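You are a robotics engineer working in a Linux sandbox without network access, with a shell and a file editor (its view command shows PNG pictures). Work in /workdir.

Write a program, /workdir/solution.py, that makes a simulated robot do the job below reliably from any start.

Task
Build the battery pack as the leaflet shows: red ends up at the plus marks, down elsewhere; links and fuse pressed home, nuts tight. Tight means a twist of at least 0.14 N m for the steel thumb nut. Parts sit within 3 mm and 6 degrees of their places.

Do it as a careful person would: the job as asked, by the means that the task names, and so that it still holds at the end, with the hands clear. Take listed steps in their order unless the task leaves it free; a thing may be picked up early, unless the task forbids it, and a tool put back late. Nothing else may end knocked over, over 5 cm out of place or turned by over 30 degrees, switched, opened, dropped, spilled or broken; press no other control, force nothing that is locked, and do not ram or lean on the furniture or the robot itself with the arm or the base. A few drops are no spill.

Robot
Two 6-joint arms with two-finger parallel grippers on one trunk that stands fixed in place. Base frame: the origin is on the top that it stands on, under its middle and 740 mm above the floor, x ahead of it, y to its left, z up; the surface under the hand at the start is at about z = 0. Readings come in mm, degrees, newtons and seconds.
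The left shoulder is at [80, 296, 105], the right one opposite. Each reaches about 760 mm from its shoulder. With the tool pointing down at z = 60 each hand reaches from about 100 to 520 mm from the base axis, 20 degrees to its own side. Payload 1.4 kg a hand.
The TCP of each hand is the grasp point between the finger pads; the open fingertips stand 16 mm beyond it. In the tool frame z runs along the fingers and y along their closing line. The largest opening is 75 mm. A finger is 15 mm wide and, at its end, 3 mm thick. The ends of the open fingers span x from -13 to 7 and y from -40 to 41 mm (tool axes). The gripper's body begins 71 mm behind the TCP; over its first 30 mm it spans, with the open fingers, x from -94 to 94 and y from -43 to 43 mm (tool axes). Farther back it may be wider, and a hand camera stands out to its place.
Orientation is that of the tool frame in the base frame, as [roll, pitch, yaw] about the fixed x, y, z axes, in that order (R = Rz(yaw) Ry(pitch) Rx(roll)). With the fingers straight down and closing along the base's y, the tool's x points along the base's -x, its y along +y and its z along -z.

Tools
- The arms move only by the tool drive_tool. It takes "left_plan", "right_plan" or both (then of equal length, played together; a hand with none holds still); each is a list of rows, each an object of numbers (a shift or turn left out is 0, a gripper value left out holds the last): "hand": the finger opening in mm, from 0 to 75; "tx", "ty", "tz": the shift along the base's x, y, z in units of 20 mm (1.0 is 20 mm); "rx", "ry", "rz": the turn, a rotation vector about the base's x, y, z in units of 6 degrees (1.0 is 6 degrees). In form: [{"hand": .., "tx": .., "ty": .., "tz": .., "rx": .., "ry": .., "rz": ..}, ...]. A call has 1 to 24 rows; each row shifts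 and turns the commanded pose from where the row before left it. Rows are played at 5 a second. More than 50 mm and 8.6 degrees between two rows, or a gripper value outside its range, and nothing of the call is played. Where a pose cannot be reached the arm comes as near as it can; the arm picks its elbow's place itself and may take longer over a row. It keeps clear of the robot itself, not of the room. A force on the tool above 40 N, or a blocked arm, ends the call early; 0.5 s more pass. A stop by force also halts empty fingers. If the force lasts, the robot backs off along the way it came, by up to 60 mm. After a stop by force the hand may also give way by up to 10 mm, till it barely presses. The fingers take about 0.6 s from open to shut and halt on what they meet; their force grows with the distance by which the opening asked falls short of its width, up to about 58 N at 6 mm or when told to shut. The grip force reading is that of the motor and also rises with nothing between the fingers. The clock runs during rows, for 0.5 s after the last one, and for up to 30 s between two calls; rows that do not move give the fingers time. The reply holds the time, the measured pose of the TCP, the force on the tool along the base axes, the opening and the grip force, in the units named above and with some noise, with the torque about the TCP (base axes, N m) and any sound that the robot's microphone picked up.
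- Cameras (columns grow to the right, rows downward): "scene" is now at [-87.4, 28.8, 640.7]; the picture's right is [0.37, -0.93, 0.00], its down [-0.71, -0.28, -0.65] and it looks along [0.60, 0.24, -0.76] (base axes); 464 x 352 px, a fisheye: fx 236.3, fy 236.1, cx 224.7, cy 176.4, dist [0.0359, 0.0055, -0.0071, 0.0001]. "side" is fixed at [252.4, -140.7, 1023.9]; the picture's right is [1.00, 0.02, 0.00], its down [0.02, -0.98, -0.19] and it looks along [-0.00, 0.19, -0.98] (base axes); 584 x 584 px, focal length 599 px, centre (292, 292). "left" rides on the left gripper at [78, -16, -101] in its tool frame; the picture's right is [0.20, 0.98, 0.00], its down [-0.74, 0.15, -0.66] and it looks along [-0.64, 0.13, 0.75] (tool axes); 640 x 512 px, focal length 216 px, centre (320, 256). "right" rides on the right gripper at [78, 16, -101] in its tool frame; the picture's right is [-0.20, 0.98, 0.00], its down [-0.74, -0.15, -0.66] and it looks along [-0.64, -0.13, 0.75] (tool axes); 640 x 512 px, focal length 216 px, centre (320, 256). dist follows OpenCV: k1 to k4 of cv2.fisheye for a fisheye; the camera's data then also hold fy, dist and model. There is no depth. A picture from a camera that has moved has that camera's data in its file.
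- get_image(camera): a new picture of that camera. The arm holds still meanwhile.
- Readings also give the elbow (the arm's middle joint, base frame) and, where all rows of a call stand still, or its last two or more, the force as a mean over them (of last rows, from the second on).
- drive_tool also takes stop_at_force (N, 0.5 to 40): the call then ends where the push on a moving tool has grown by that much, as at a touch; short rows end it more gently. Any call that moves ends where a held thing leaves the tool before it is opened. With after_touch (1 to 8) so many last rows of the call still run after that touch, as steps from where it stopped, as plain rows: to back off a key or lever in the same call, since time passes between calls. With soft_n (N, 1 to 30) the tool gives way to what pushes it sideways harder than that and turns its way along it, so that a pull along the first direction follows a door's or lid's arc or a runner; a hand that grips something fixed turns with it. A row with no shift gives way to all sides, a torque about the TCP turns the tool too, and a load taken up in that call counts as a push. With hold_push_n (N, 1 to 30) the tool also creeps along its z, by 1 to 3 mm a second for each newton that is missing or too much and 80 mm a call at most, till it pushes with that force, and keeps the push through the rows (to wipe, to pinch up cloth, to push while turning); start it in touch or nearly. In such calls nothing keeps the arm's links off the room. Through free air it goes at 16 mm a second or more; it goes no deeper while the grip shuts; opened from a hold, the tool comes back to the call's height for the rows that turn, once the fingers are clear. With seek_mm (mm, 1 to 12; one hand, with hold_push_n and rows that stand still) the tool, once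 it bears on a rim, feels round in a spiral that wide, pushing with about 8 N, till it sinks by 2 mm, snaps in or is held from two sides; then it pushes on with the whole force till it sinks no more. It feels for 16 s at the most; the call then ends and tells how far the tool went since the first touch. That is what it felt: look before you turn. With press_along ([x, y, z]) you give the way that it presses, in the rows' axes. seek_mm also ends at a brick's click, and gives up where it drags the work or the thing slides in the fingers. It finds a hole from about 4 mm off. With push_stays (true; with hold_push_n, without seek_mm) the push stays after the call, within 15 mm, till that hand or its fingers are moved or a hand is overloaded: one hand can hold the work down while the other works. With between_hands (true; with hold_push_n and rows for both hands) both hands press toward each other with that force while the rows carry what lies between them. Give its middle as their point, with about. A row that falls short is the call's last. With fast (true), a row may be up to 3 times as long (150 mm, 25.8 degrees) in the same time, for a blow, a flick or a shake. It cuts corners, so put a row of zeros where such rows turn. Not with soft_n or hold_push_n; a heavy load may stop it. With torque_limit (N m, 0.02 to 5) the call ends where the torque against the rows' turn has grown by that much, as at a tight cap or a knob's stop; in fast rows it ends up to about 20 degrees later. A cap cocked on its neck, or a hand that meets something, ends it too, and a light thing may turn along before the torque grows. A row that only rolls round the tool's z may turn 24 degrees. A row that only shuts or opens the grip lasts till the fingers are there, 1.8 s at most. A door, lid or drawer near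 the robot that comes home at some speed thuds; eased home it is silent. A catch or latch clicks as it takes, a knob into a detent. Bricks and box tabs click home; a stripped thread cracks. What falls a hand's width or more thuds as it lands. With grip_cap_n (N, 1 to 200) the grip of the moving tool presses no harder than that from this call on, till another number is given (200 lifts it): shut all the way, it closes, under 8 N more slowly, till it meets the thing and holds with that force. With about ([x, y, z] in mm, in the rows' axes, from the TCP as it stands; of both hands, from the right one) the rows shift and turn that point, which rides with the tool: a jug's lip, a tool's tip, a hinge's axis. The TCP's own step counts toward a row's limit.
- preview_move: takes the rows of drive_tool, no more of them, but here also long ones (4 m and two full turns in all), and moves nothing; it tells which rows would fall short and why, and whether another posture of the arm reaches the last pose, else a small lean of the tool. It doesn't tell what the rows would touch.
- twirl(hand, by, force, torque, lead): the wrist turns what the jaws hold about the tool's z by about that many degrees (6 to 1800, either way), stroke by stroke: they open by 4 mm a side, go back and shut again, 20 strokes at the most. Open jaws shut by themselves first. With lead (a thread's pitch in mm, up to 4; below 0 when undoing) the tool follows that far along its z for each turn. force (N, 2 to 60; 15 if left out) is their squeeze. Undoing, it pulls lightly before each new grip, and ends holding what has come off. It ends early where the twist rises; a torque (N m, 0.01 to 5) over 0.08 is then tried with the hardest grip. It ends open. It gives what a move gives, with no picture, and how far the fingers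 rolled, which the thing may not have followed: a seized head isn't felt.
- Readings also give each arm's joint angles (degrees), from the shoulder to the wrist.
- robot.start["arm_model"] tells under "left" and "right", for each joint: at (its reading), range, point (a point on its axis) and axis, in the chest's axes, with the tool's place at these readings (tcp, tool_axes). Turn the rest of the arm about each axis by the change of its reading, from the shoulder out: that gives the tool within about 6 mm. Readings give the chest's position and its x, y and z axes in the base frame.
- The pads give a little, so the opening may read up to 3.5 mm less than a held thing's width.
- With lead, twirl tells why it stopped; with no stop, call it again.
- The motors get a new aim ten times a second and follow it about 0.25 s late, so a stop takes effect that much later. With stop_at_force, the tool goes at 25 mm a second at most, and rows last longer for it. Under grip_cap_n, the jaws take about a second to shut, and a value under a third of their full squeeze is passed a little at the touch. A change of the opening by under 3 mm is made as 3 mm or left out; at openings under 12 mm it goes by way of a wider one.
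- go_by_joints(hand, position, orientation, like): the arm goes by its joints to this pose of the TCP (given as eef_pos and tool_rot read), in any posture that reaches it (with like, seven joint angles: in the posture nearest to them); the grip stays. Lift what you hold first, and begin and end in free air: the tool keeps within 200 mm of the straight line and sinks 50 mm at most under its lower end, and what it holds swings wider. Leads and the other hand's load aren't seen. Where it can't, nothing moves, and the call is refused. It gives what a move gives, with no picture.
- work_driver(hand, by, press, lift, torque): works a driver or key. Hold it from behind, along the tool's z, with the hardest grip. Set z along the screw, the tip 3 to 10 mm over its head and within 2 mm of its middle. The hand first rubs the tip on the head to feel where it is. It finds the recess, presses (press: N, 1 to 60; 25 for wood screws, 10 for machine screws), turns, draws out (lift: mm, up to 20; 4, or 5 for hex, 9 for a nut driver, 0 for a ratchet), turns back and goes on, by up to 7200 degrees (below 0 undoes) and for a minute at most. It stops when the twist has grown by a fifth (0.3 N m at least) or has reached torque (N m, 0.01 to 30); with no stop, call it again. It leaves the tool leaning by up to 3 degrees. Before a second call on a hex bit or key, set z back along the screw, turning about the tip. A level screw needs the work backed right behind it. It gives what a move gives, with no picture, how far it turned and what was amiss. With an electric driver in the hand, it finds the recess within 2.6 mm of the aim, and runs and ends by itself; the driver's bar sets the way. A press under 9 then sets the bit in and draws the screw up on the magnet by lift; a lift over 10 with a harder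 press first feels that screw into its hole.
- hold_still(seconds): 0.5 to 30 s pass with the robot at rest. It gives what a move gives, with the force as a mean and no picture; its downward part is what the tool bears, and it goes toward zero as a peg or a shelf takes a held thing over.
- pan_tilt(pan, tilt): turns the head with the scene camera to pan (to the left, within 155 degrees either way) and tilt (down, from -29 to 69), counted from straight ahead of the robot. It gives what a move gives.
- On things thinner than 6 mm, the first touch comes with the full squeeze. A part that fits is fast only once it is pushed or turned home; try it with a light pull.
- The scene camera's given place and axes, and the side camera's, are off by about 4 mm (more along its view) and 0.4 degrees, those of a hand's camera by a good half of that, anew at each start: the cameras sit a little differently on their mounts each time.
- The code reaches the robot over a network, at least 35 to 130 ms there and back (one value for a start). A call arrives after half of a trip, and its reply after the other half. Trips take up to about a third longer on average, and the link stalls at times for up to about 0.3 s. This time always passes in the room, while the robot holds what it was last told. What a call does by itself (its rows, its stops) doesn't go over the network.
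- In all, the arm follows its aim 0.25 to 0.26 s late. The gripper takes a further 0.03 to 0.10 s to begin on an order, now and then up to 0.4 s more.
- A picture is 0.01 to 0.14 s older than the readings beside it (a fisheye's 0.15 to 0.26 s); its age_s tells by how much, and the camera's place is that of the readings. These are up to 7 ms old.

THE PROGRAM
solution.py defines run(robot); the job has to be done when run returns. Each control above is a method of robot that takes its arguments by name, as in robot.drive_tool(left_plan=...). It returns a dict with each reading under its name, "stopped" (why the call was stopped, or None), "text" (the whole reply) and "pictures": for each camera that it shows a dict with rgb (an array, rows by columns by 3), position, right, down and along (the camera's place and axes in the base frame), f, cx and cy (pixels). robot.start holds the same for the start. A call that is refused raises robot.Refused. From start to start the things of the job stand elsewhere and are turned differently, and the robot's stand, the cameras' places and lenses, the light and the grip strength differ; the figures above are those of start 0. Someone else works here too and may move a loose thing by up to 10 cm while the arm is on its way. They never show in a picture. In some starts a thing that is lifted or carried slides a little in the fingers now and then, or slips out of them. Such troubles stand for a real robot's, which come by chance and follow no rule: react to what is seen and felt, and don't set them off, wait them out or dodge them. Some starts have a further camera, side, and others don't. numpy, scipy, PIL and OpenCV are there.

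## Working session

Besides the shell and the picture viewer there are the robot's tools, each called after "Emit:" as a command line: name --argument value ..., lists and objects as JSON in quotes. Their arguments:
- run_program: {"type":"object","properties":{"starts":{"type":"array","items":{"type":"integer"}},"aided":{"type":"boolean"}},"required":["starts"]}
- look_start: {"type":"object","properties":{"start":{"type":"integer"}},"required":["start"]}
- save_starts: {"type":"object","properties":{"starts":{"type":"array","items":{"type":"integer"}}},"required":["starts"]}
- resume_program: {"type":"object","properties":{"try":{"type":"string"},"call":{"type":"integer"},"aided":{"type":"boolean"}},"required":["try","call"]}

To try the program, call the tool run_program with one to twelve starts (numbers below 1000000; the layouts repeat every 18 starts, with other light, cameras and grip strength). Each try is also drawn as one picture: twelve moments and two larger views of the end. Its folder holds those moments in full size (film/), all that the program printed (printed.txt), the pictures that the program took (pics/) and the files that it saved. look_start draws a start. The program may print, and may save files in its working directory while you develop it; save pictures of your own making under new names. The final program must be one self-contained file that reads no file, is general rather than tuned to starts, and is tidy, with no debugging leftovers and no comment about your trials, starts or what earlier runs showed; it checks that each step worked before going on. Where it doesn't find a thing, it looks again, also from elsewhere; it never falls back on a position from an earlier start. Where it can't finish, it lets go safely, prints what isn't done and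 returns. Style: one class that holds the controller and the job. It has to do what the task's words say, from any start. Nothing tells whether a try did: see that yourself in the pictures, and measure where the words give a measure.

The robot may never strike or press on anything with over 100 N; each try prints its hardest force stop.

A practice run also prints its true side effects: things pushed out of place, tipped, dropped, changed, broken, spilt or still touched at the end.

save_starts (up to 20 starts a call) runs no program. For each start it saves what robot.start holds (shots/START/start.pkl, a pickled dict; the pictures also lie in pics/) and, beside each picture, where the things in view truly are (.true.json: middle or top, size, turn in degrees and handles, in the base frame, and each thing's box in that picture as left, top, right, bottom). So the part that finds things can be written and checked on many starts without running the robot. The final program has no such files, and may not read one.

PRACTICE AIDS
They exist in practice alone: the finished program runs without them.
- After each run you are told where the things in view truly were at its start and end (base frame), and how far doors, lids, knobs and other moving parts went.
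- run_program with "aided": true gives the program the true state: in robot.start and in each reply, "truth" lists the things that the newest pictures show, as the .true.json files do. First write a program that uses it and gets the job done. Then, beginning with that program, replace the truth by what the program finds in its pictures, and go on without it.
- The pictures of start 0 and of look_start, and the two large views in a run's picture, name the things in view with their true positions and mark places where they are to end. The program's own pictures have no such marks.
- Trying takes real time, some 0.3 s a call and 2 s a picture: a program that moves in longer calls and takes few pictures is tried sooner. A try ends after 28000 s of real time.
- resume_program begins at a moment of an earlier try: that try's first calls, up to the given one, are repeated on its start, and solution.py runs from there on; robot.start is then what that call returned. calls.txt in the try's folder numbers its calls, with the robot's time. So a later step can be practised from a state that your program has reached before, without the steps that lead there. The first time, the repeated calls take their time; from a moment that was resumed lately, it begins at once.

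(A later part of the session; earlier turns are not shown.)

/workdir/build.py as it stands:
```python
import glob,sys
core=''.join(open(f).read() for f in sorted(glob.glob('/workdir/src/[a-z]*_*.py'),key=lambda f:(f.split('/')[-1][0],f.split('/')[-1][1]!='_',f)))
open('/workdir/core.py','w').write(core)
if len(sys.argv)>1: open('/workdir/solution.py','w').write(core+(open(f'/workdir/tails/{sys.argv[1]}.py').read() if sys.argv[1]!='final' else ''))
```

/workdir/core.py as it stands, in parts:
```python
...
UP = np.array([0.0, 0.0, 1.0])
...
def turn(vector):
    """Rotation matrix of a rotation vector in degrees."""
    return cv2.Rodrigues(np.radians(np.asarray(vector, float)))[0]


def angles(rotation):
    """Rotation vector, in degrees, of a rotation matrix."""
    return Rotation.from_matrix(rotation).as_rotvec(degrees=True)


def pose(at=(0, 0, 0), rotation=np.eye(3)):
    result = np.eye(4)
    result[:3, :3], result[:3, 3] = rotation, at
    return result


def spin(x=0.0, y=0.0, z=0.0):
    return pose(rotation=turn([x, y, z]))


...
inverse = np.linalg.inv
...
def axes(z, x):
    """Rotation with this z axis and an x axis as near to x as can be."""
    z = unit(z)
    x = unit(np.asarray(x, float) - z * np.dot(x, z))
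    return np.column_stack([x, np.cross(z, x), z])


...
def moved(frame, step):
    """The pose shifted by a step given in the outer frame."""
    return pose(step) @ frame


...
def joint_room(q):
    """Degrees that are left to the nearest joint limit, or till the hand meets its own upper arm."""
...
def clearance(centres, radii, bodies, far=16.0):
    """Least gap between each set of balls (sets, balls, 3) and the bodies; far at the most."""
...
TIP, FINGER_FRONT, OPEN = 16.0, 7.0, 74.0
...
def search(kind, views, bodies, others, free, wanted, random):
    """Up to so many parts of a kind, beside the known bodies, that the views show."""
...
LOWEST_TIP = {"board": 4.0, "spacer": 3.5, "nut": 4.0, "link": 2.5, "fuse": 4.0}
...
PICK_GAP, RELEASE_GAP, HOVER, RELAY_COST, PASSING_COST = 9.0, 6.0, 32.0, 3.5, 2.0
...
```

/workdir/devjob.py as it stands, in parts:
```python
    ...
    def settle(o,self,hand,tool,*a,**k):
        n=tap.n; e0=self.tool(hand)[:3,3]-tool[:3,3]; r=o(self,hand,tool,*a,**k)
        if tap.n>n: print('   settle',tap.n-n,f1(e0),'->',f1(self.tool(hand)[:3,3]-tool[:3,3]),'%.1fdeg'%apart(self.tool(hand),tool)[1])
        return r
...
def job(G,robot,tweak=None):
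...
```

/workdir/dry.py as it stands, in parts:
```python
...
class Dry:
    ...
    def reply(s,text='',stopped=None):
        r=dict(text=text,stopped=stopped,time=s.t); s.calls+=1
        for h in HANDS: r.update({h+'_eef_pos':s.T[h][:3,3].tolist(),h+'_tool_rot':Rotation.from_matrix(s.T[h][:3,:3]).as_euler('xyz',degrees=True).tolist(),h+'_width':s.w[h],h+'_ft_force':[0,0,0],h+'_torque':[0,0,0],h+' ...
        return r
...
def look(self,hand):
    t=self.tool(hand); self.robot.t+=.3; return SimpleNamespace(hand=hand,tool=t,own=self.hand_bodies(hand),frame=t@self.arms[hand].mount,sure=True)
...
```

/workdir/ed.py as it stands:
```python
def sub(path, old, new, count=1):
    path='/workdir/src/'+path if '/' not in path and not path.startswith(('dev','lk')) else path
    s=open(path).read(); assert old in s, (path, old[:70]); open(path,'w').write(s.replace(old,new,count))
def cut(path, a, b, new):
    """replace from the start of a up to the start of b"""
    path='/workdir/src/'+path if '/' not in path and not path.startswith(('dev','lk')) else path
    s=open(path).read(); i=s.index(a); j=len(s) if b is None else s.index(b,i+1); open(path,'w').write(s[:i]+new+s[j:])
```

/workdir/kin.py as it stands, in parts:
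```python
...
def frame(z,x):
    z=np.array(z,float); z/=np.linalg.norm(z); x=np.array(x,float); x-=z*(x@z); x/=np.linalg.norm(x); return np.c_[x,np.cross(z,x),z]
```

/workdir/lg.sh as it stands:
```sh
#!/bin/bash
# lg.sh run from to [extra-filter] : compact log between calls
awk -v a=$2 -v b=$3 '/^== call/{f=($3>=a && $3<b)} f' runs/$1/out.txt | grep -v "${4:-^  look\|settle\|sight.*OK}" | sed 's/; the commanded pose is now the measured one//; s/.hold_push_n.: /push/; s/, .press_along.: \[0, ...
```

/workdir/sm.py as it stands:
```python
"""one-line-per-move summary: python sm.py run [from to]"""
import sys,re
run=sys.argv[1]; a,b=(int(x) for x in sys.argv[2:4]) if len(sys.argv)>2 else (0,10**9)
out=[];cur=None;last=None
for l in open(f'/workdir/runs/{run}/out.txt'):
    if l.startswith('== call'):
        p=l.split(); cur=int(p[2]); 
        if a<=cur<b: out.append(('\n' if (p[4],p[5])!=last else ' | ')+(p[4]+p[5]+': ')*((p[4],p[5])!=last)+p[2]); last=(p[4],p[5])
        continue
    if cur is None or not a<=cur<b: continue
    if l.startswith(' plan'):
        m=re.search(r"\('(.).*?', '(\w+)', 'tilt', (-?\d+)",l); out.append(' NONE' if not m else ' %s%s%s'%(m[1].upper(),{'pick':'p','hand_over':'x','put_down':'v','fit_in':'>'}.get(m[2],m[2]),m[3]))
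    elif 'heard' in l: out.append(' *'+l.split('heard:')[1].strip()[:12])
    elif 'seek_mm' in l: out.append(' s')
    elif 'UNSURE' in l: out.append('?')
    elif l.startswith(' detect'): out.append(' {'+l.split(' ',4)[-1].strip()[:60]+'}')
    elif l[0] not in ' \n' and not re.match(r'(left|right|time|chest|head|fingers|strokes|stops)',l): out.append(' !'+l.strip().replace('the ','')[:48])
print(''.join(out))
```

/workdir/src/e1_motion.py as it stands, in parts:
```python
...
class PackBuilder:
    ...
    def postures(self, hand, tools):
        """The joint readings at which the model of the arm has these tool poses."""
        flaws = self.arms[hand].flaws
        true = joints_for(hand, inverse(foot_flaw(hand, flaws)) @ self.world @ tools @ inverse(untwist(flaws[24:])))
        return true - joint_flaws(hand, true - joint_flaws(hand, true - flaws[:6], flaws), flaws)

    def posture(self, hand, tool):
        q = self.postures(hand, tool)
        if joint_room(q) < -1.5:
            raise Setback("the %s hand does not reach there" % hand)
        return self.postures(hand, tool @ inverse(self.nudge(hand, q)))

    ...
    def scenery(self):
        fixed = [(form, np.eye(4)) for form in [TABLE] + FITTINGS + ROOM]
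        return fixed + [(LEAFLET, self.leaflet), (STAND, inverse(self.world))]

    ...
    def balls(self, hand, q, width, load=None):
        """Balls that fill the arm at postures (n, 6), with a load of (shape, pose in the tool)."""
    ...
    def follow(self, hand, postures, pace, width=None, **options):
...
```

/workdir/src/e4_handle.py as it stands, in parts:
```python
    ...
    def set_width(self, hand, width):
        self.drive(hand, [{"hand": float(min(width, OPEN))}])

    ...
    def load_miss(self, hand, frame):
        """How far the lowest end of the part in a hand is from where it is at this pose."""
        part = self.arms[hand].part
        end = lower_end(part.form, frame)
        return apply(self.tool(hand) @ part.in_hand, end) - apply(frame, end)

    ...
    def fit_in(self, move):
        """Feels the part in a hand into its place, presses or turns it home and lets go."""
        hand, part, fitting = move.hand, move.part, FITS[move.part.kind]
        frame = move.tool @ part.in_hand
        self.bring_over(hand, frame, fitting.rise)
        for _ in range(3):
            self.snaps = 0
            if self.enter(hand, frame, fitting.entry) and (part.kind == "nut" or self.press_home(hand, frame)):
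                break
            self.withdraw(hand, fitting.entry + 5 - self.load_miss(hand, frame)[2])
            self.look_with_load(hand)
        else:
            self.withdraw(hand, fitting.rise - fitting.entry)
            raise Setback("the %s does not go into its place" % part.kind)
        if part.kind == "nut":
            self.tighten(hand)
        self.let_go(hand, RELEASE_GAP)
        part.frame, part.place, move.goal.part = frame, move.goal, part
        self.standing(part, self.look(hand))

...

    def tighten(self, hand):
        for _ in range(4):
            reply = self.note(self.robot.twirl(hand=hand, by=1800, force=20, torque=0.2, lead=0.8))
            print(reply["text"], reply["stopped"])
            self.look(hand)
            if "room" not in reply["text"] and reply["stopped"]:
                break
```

View /workdir/runs/020_start5/film.png

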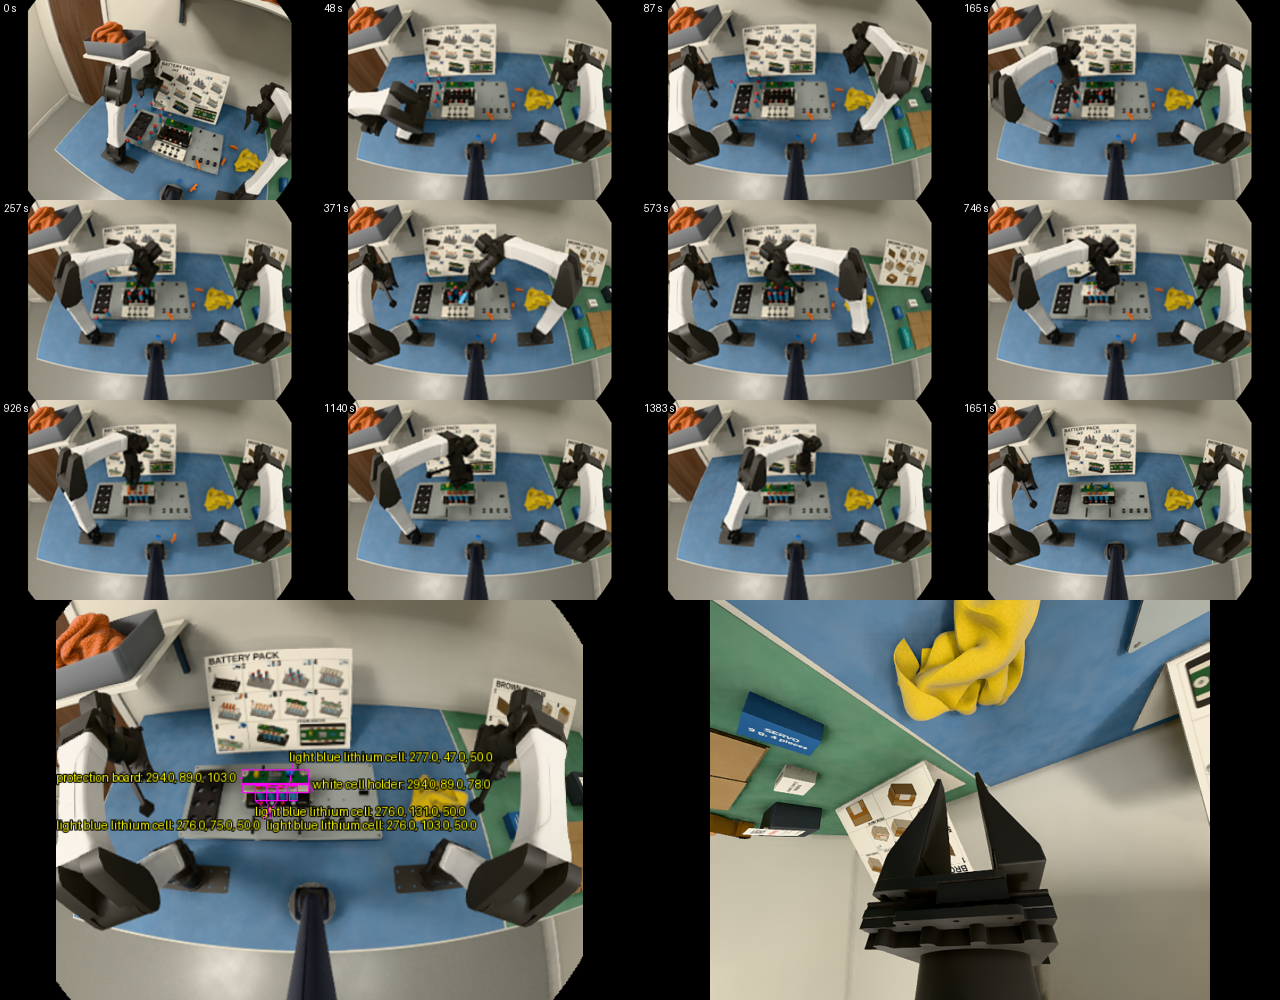

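```bash
cd /workdir && W=200 ./lg.sh 020_start5 912 947 '^left_\|^right_\|settle\|^time\|^chest\|^head\|^fingers\|^strokes\|^stopped\|^right j\|^stops' | cut -c1-190; ./lg.sh 020_start5 988 1014 '^left_\|^right_\|settle\|^time\|^chest\|^head\|^fingers\|^strokes\|^stopped\|^right j\|^stops' | tail -22; grep -n "twirl" -B1 -A1 runs/020_start5/calls.txt | head -14
```

```text
== call 912 t=1197 nut 2 cpu 104
 plan 0.0s ('left', 'fit_in', 'tilt', 0, '[-0.5 72.5 117.2]', 'cost 2.2', False)
  look 285 l sure 0.93/591 [0.4 -0.1 0.1 -0.1 0 0] tcp [-1.4 71.6 142.3]
   load e0.88/40 o0.48 w19.0 at [-0.7 71.2 122.7] z [-0.4 -0.1] yaw -44.7
  look 286 l sure 0.94/582 [0.2 -0.8 0.1 0 0 0.2] tcp [-1.1 71.8 126.1]
   load e0.84/39 o0.48 w19.0 at [-0.7 71.4 106.5] z [0.1 0.1] yaw -45.2
  look 287 l sure 0.94/577 [-0.2 -0.4 0.1 0 0 0] tcp [-0.5 71.9 126.9]
   load e0.88/38 o0.49 w19.0 at [0 71.5 107.3] z [0 0] yaw -45.0
  look 288 l sure 0.94/580 [-0.3 -0.3 -0.3 0 -0.1 -0.1] tcp [-0.1 72.4 127.0]
   load e0.87/38 o0.47 w18.9 at [0.5 72.1 107.4] z [-0.2 0] yaw -44.9
  look 289 l sure 0.93/581 [0.3 -0.1 -0.5 -0.1 0.1 -0.1] tcp [-0.5 72.5 122.1]
   load e0.79/41 o0.42 w18.9 at [-0.1 72.3 102.5] z [0.3 -0.5] yaw -44.9
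   [937 twirl] fingers rolled: 182.0
   [937 twirl] strokes: 5
   [937 twirl] stopped: the arm has no room for the strokes
  look 290 l sure 0.84/569 [-0.3 -0.8 -0.2 -0.1 0.2 -0.1] tcp [-2.2 71.2 121.8]
   [939 twirl] fingers rolled: 263.0
   [939 twirl] strokes: 7
   [939 twirl] stopped: the arm has no room for the strokes
  look 291 l sure 0.82/534 [-0.1 0.1 0.2 -0.1 0 0] tcp [-0.2 72.1 119.6]
   [941 twirl] fingers rolled: 58.0
   [941 twirl] strokes: 4
   [941 twirl] stopped: the arm has no room for the strokes
  look 292 l sure 0.83/434 [-0.5 -0.2 0 0 0.2 0.1] tcp [-0.7 71.9 117.3]
   [943 twirl] fingers rolled: 46.0
   [943 twirl] strokes: 3
   [943 twirl] stopped: the arm has no room for the strokes
  look 293 l sure 0.83/479 [-0.1 -0.1 0 -0.1 0.1 0.1] tcp [-0.5 72.2 116.1]
   drive 945 {} 25.0 1.2s went [-0.7 -0.3 -0.4] F [1.6 -2.1 1.1] w25.3 g0
  look 294 l sure 0.84/494 [1.0 -0.9 0.1 -0.1 0.1 -0.2] tcp [-1.2 73.5 147.7]
   standing nut e0.74/80 o0.57 [0 0 3.0] 0.1deg
   load e0.41/37 o0.22 w18.9 at [-0.2 -72.2 107.1] z [0 0.2] yaw -165.0
  look 311 l sure 0.86/394 [0.6 -0.7 -0.4 -0.2 0 0] tcp [-0.4 -71.6 123.4]
   load e0.34/39 o0.14 w18.2 at [0.5 -71.6 103.1] z [-0.1 0.4] yaw -165.0
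   [1004 ] since touch: [0.2, 0.2, -1.5]
   drive 1004 {push8, 'seek_mm': 2.5} 17.3s went [0.5 1.2 -2.4] F [-1.8 -4.6 13.0] w18.2 g52
  look 312 l sure 0.88/379 [-0.8 1.1 -0.8 -0.3 0 0.1] tcp [-0.4 -71.7 121.9]
   load e0.50/40 o0.21 w18.2 at [0.5 -72.6 101.6] z [-0.2 2.9] yaw -167.0
   [1006 twirl] fingers rolled: 17.0
   [1006 twirl] strokes: 3
   [1006 twirl] stopped: the arm has no room for the strokes
  look 313 l sure 0.88/400 [2.6 -2.6 1.1 0.4 0.1 -0.5] tcp [-2.8 -72.6 120.2]
   [1008 twirl] fingers rolled: 16.0
   [1008 twirl] strokes: 3
   [1008 twirl] stopped: the arm has no room for the strokes
  look 314 l sure 0.87/420 [-2.0 0.4 0.2 0 0 0.3] tcp [-12.6 -73.9 119.2]
   [1010 twirl] fingers rolled: 0
   [1010 twirl] strokes: 0
   [1010 twirl] stopped: the grip shut on nothing
  look 315 l sure 0.84/239 [0.5 -0.6 0 -0.1 0.1 -0.1] tcp [-11.4 -85.6 116.2]
   drive 1012 {} 25.0 1.2s went [-0.6 0.3 -0.7] F [1.7 -1.6 1.4] w25.0 g0
  look 316 l sure 0.87/260 [0.5 0.1 0 0 -0.1 0.1] tcp [-11.1 -85.4 134.7]
   standing nut e0.74/83 o0.33 [0 -0.1 4.8] 0.2deg
936-936 1224.4 s get_image
937:937 1260.5 s twirl
938-938 1260.6 s get_image
939:939 1313.7 s twirl
940-940 1313.8 s get_image
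941:941 1346.1 s twirl
942-942 1346.2 s get_image
943:943 1371.6 s twirl
944-944 1371.7 s get_image
--
1005-1005 1460.2 s get_image
1006:1006 1484.8 s twirl
1007-1007 1484.8 s get_image
1008:1008 1508.2 s twirl
```

```bash
cd /workdir && cat > /tmp/e.py <<'EOF'
from ed import *
cut('e4_handle.py','    def tighten(',None,'''    def roll_range(self, hand, frame, tool):
        """The rolls about a stud, from the most to the least, that the tool can make from this pose."""
        rolls = 7.5 * np.arange(-32, 33)
        q = self.postures(hand, frame @ [spin(z=roll) for roll in rolls] @ inverse(frame) @ tool)
        good = joint_room(q) > 2.5
        good[good] = clearance(*self.balls(hand, q[good], OPEN), self.scenery()) > 8
        ends = np.r_[-1, np.flatnonzero(~good & (rolls != 0)), len(rolls)]
        return rolls[ends[ends < 32].max() + 1:ends[ends > 32].min()][::-1]

    def roll(self, hand, frame, tool, rolls, **options):
        """Turns the tool about a stud through these rolls; returns why it was stopped, if it was."""
        path = [self.posture(hand, frame @ spin(z=roll) @ inverse(frame) @ tool) for roll in rolls]
        return self.follow(hand, path, 16, **options)

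    def tighten(self, hand, frame):
        """Runs the nut in a hand down its stud, stroke by stroke, till it is tight."""
        part, turned = self.arms[hand].part, 0.0
        height, tool = self.load_miss(hand, frame)[2], self.tool(hand)
        rolls = self.roll_range(hand, frame, tool)
        grip = pose(frame[:3, 3] + (LOWEST_TIP["nut"] + TIP) * UP, axes(-UP, tool[:3, 0]))
        tool, stroke = moved(tool, -0.7 * UP), rolls[rolls < 0]
        for _ in range(30):
            start = self.tool(hand)
            stopped = self.roll(hand, frame, tool, stroke, torque_limit=0.15)
            turned += -angles(self.tool(hand)[:3, :3] @ start[:3, :3].T)[2] % 360
            print("stroke", stroke[0], stroke[-1], "turned %.0f" % turned, stopped, self.reply[hand + "_torque"], self.tool(hand)[:3, 3] - tool[:3, 3])
            if stopped:
                for limit in (0.15, 0.2, 0.3, 0.45, 0.7, 1.0):
                    start = self.tool(hand)
                    stopped = self.roll(hand, frame, start, -3 * np.arange(1, 7), torque_limit=limit)
                    print(" more", limit, "%.1f" % -angles(self.tool(hand)[:3, :3] @ start[:3, :3].T)[2], stopped, self.reply[hand + "_torque"])
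                    if not stopped:
                        break
                if turned > 1500:
                    return
            self.set_width(hand, part.grip.width + PICK_GAP)
            tool = moved(grip, max(0, height - turned * 0.8 / 360) * UP)
            now = angles(self.tool(hand)[:3, :3] @ tool[:3, :3].T)[2]
            now = rolls[np.argmin(np.abs((rolls - now + 180) % 360 - 180))]
            self.roll(hand, frame, tool, rolls[rolls >= now][::-1])
            self.look(hand)
            self.settle(hand, frame @ spin(z=rolls[0]) @ inverse(frame) @ tool, 0.8, 0.8)
            self.set_width(hand, 0)
            stroke = rolls[1:]
''')
sub('e4_handle.py','self.tighten(hand)','self.tighten(hand, frame)')
EOF
PYTHONPATH=. python /tmp/e.py; cat > tails/nuts.py <<'EOF'

import sys; sys.path.insert(0,'/workdir')
from devjob import *
def tweak(b): b.stages=[s for s in b.stages if s.kind=='nut']
@logged
def run(robot): job(globals(),robot,tweak)
EOF
python build.py nuts; K=nut python dry.py 5 | cut -c1-120 | head -4; echo /workdir/runs/020_start5/ck/912.pkl > resume.txt; sed -n 910,913p runs/020_start5/calls.txt
```

```text
no clear way for the left hand
stroke -7.5 -97.5 turned 98 None [0, 0, 0] [-0. -0.  0.]
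stroke 127.5 -97.5 turned 330 None [0, 0, 0] [ 0. -0.  0.]
stroke 127.5 -97.5 turned 563 None [0, 0, 0] [ 0. -0.  0.]
910 1195.8 s get_image
911 1197.2 s drive_tool
912 1197.3 s get_image
913 1203.5 s drive_toolTraceback (most recent call last):
  File "/workdir/dry.py", line 45, in <module>
    try: b.assemble()
         ~~~~~~~~~~^^
  File "/workdir/core.py", line 2248, in assemble
    self.advance(stage.kind, goals)
    ~~~~~~~~~~~~^^^^^^^^^^^^^^^^^^^
  File "/workdir/core.py", line 2239, in advance
    move.act(move)
    ~~~~~~~~^^^^^^
  File "/workdir/dry.py", line 29, in fit_in
    def fit_in(self,m): self.robot.frame=m.goal.frame; return _fi(self,m)
                                                              ~~~^^^^^^^^
  File "/workdir/core.py", line 2146, in fit_in
    self.tighten(hand, frame)
    ~~~~~~~~~~~~^^^^^^^^^^^^^
  File "/workdir/core.py", line 2180, in tighten
    stopped = self.roll(hand, frame, tool, stroke, torque_limit=0.15)
  File "/workdir/core.py", line 2169, in roll
    return self.follow(hand, path, 16, **options)
           ~~~~~~~~~~~^^^^^^^^^^^^^^^^^^^^^^^^^^^
  File "/workdir/core.py", line 1499, in follow
    rows = self.rows_through(hand, postures, pace)
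  File "/workdir/core.py", line 1490, in rows_through
    for goal in chain(hand, np.array(postures))[0]:
                ~~~~~^^^^^^^^^^^^^^^^^^^^^^^^^^
  File "/workdir/core.py", line 161, in chain
    swing = about(2, side * q[..., 0])
                            ~^^^^^^^^
IndexError: index 0 is out of bounds for axis 0 with size 0
```

```bash
cd /workdir && cat > /tmp/e.py <<'EOF'
from ed import *
sub('e4_handle.py','''        return self.follow(hand, path, 16, **options)
''','''        return self.follow(hand, path, 16, **options) if path else None
''')
sub('e4_handle.py','''        tool, stroke = moved(tool, -0.7 * UP), rolls[rolls < 0]
        for _ in range(30):
            start = self.tool(hand)
''','''        tool, stroke = moved(tool, -0.7 * UP), rolls[rolls < 0]

        def rolled():
            return rolls.mean() + angles(self.tool(hand)[:3, :3] @ (turn(rolls.mean() * UP) @ grip[:3, :3]).T)[2]

        for _ in range(30):
            start = rolled()
''')
sub('e4_handle.py','turned += -angles(self.tool(hand)[:3, :3] @ start[:3, :3].T)[2] % 360','turned += start - rolled()')
sub('e4_handle.py','print("stroke", stroke[0], stroke[-1],','print("stroke", rolls[0], rolls[-1],')
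cut('e4_handle.py','            now = angles(','            self.look(hand)','''            self.roll(hand, frame, tool, rolls[rolls > rolled()][::-1])
''')
EOF
PYTHONPATH=. python /tmp/e.py; python build.py nuts; K=nut python dry.py 5 | cut -c1-120 | sed -n '2,3p;33,35p;$p'
```

```text
stroke 135.0 -97.5 turned 98 None [0, 0, 0] [-0. -0.  0.]
stroke 135.0 -97.5 turned 330 None [0, 0, 0] [ 0. -0.  0.]
stroke 67.5 0.0 turned 67 None [0, 0, 0] [ 0. -0. -0.]
stroke 67.5 0.0 turned 135 None [0, 0, 0] [ 0. -0. -0.]
stroke 67.5 0.0 turned 202 None [0, 0, 0] [ 0. -0. -0.]
5 sim 824 calls 348 cpu 22
```

Emit:
resume_program --try "020_start5" --call 912

```text
start 5: the program ran to its end; ended at 1596 s after 231 calls; force stops 46, the hardest at 71 N; side effects: pack nut0 is still touched; picture: runs/021_start5/film.png
truly, at the start (base frame, mm): light blue lithium cell middle [238.0, 202.0, 43.0], turned 165.0 degrees; light blue lithium cell middle [185.0, 241.0, 43.0], turned -123.0 degrees; light blue lithium cell middle [151.0, 290.0, 33.0], turned 13.0 degrees; light blue lithium cell middle [374.0, 376.0, 33.0], turned -177.0 degrees; light blue lithium cell middle [283.0, 201.0, 43.0], turned -141.0 degrees; light blue lithium cell middle [429.0, 291.0, 33.0], turned -80.0 degrees; light blue lithium cell middle [359.0, 203.0, 43.0], turned -174.0 degrees; light blue lithium cell middle [416.0, 211.0, 33.0], turned 120.0 degrees; white cell holder middle [203.0, 90.0, 22.0], turned -90.0 degrees; black spacer middle [380.0, -38.0, 17.0], turned 179.0 degrees; black spacer middle [380.0, -121.0, 17.0], turned 62.0 degrees; protection board middle [375.0, 90.0, 25.0], turned -90.0 degrees; orange link middle [352.0, -252.0, 7.0], turned -10.0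 degrees; orange link middle [68.0, -86.0, 7.0], turned -114.0 degrees; orange link middle [185.0, -73.0, 17.0], turned -69.0 degrees; orange link middle [246.0, -200.0, 9.0], turned -105.0 degrees
truly, at the end (base frame, mm): light blue lithium cell middle [241.0, 350.0, 101.0], turned -126.0 degrees; light blue lithium cell middle [265.0, 358.0, 88.0], turned 5.0 degrees; light blue lithium cell middle [229.0, 384.0, 98.0], turned 171.0 degrees; light blue lithium cell middle [312.0, 373.0, 62.0], turned -45.0 degrees; light blue lithium cell middle [252.0, 392.0, 85.0], turned -78.0 degrees; light blue lithium cell middle [276.0, 399.0, 72.0], turned -143.0 degrees; light blue lithium cell middle [288.0, 366.0, 75.0], turned -104.0 degrees; light blue lithium cell middle [299.0, 407.0, 59.0], turned -175.0 degrees; white cell holder middle [282.0, 385.0, 105.0], turned 18.0 degrees; black spacer middle [226.0, 367.0, 149.0], turned -62.0 degrees; black spacer middle [347.0, 407.0, 81.0], turned 164.0 degrees; protection board middle [293.0, 391.0, 127.0], turned 18.0 degrees; orange link middle [273.0, 382.0, 117.0], turned -162.0 degrees; orange link middle [296.0, 390.0, 104.0], turned -162.0 degrees; orange link middle [249.0, 375.0, 130.0], turned 19.0 degrees; orange link middle [320.0, 398.0, 91.0], turned 18.0 degrees
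calls 1143 pics 35 sim 1596 cpu 21 wait 2261
```

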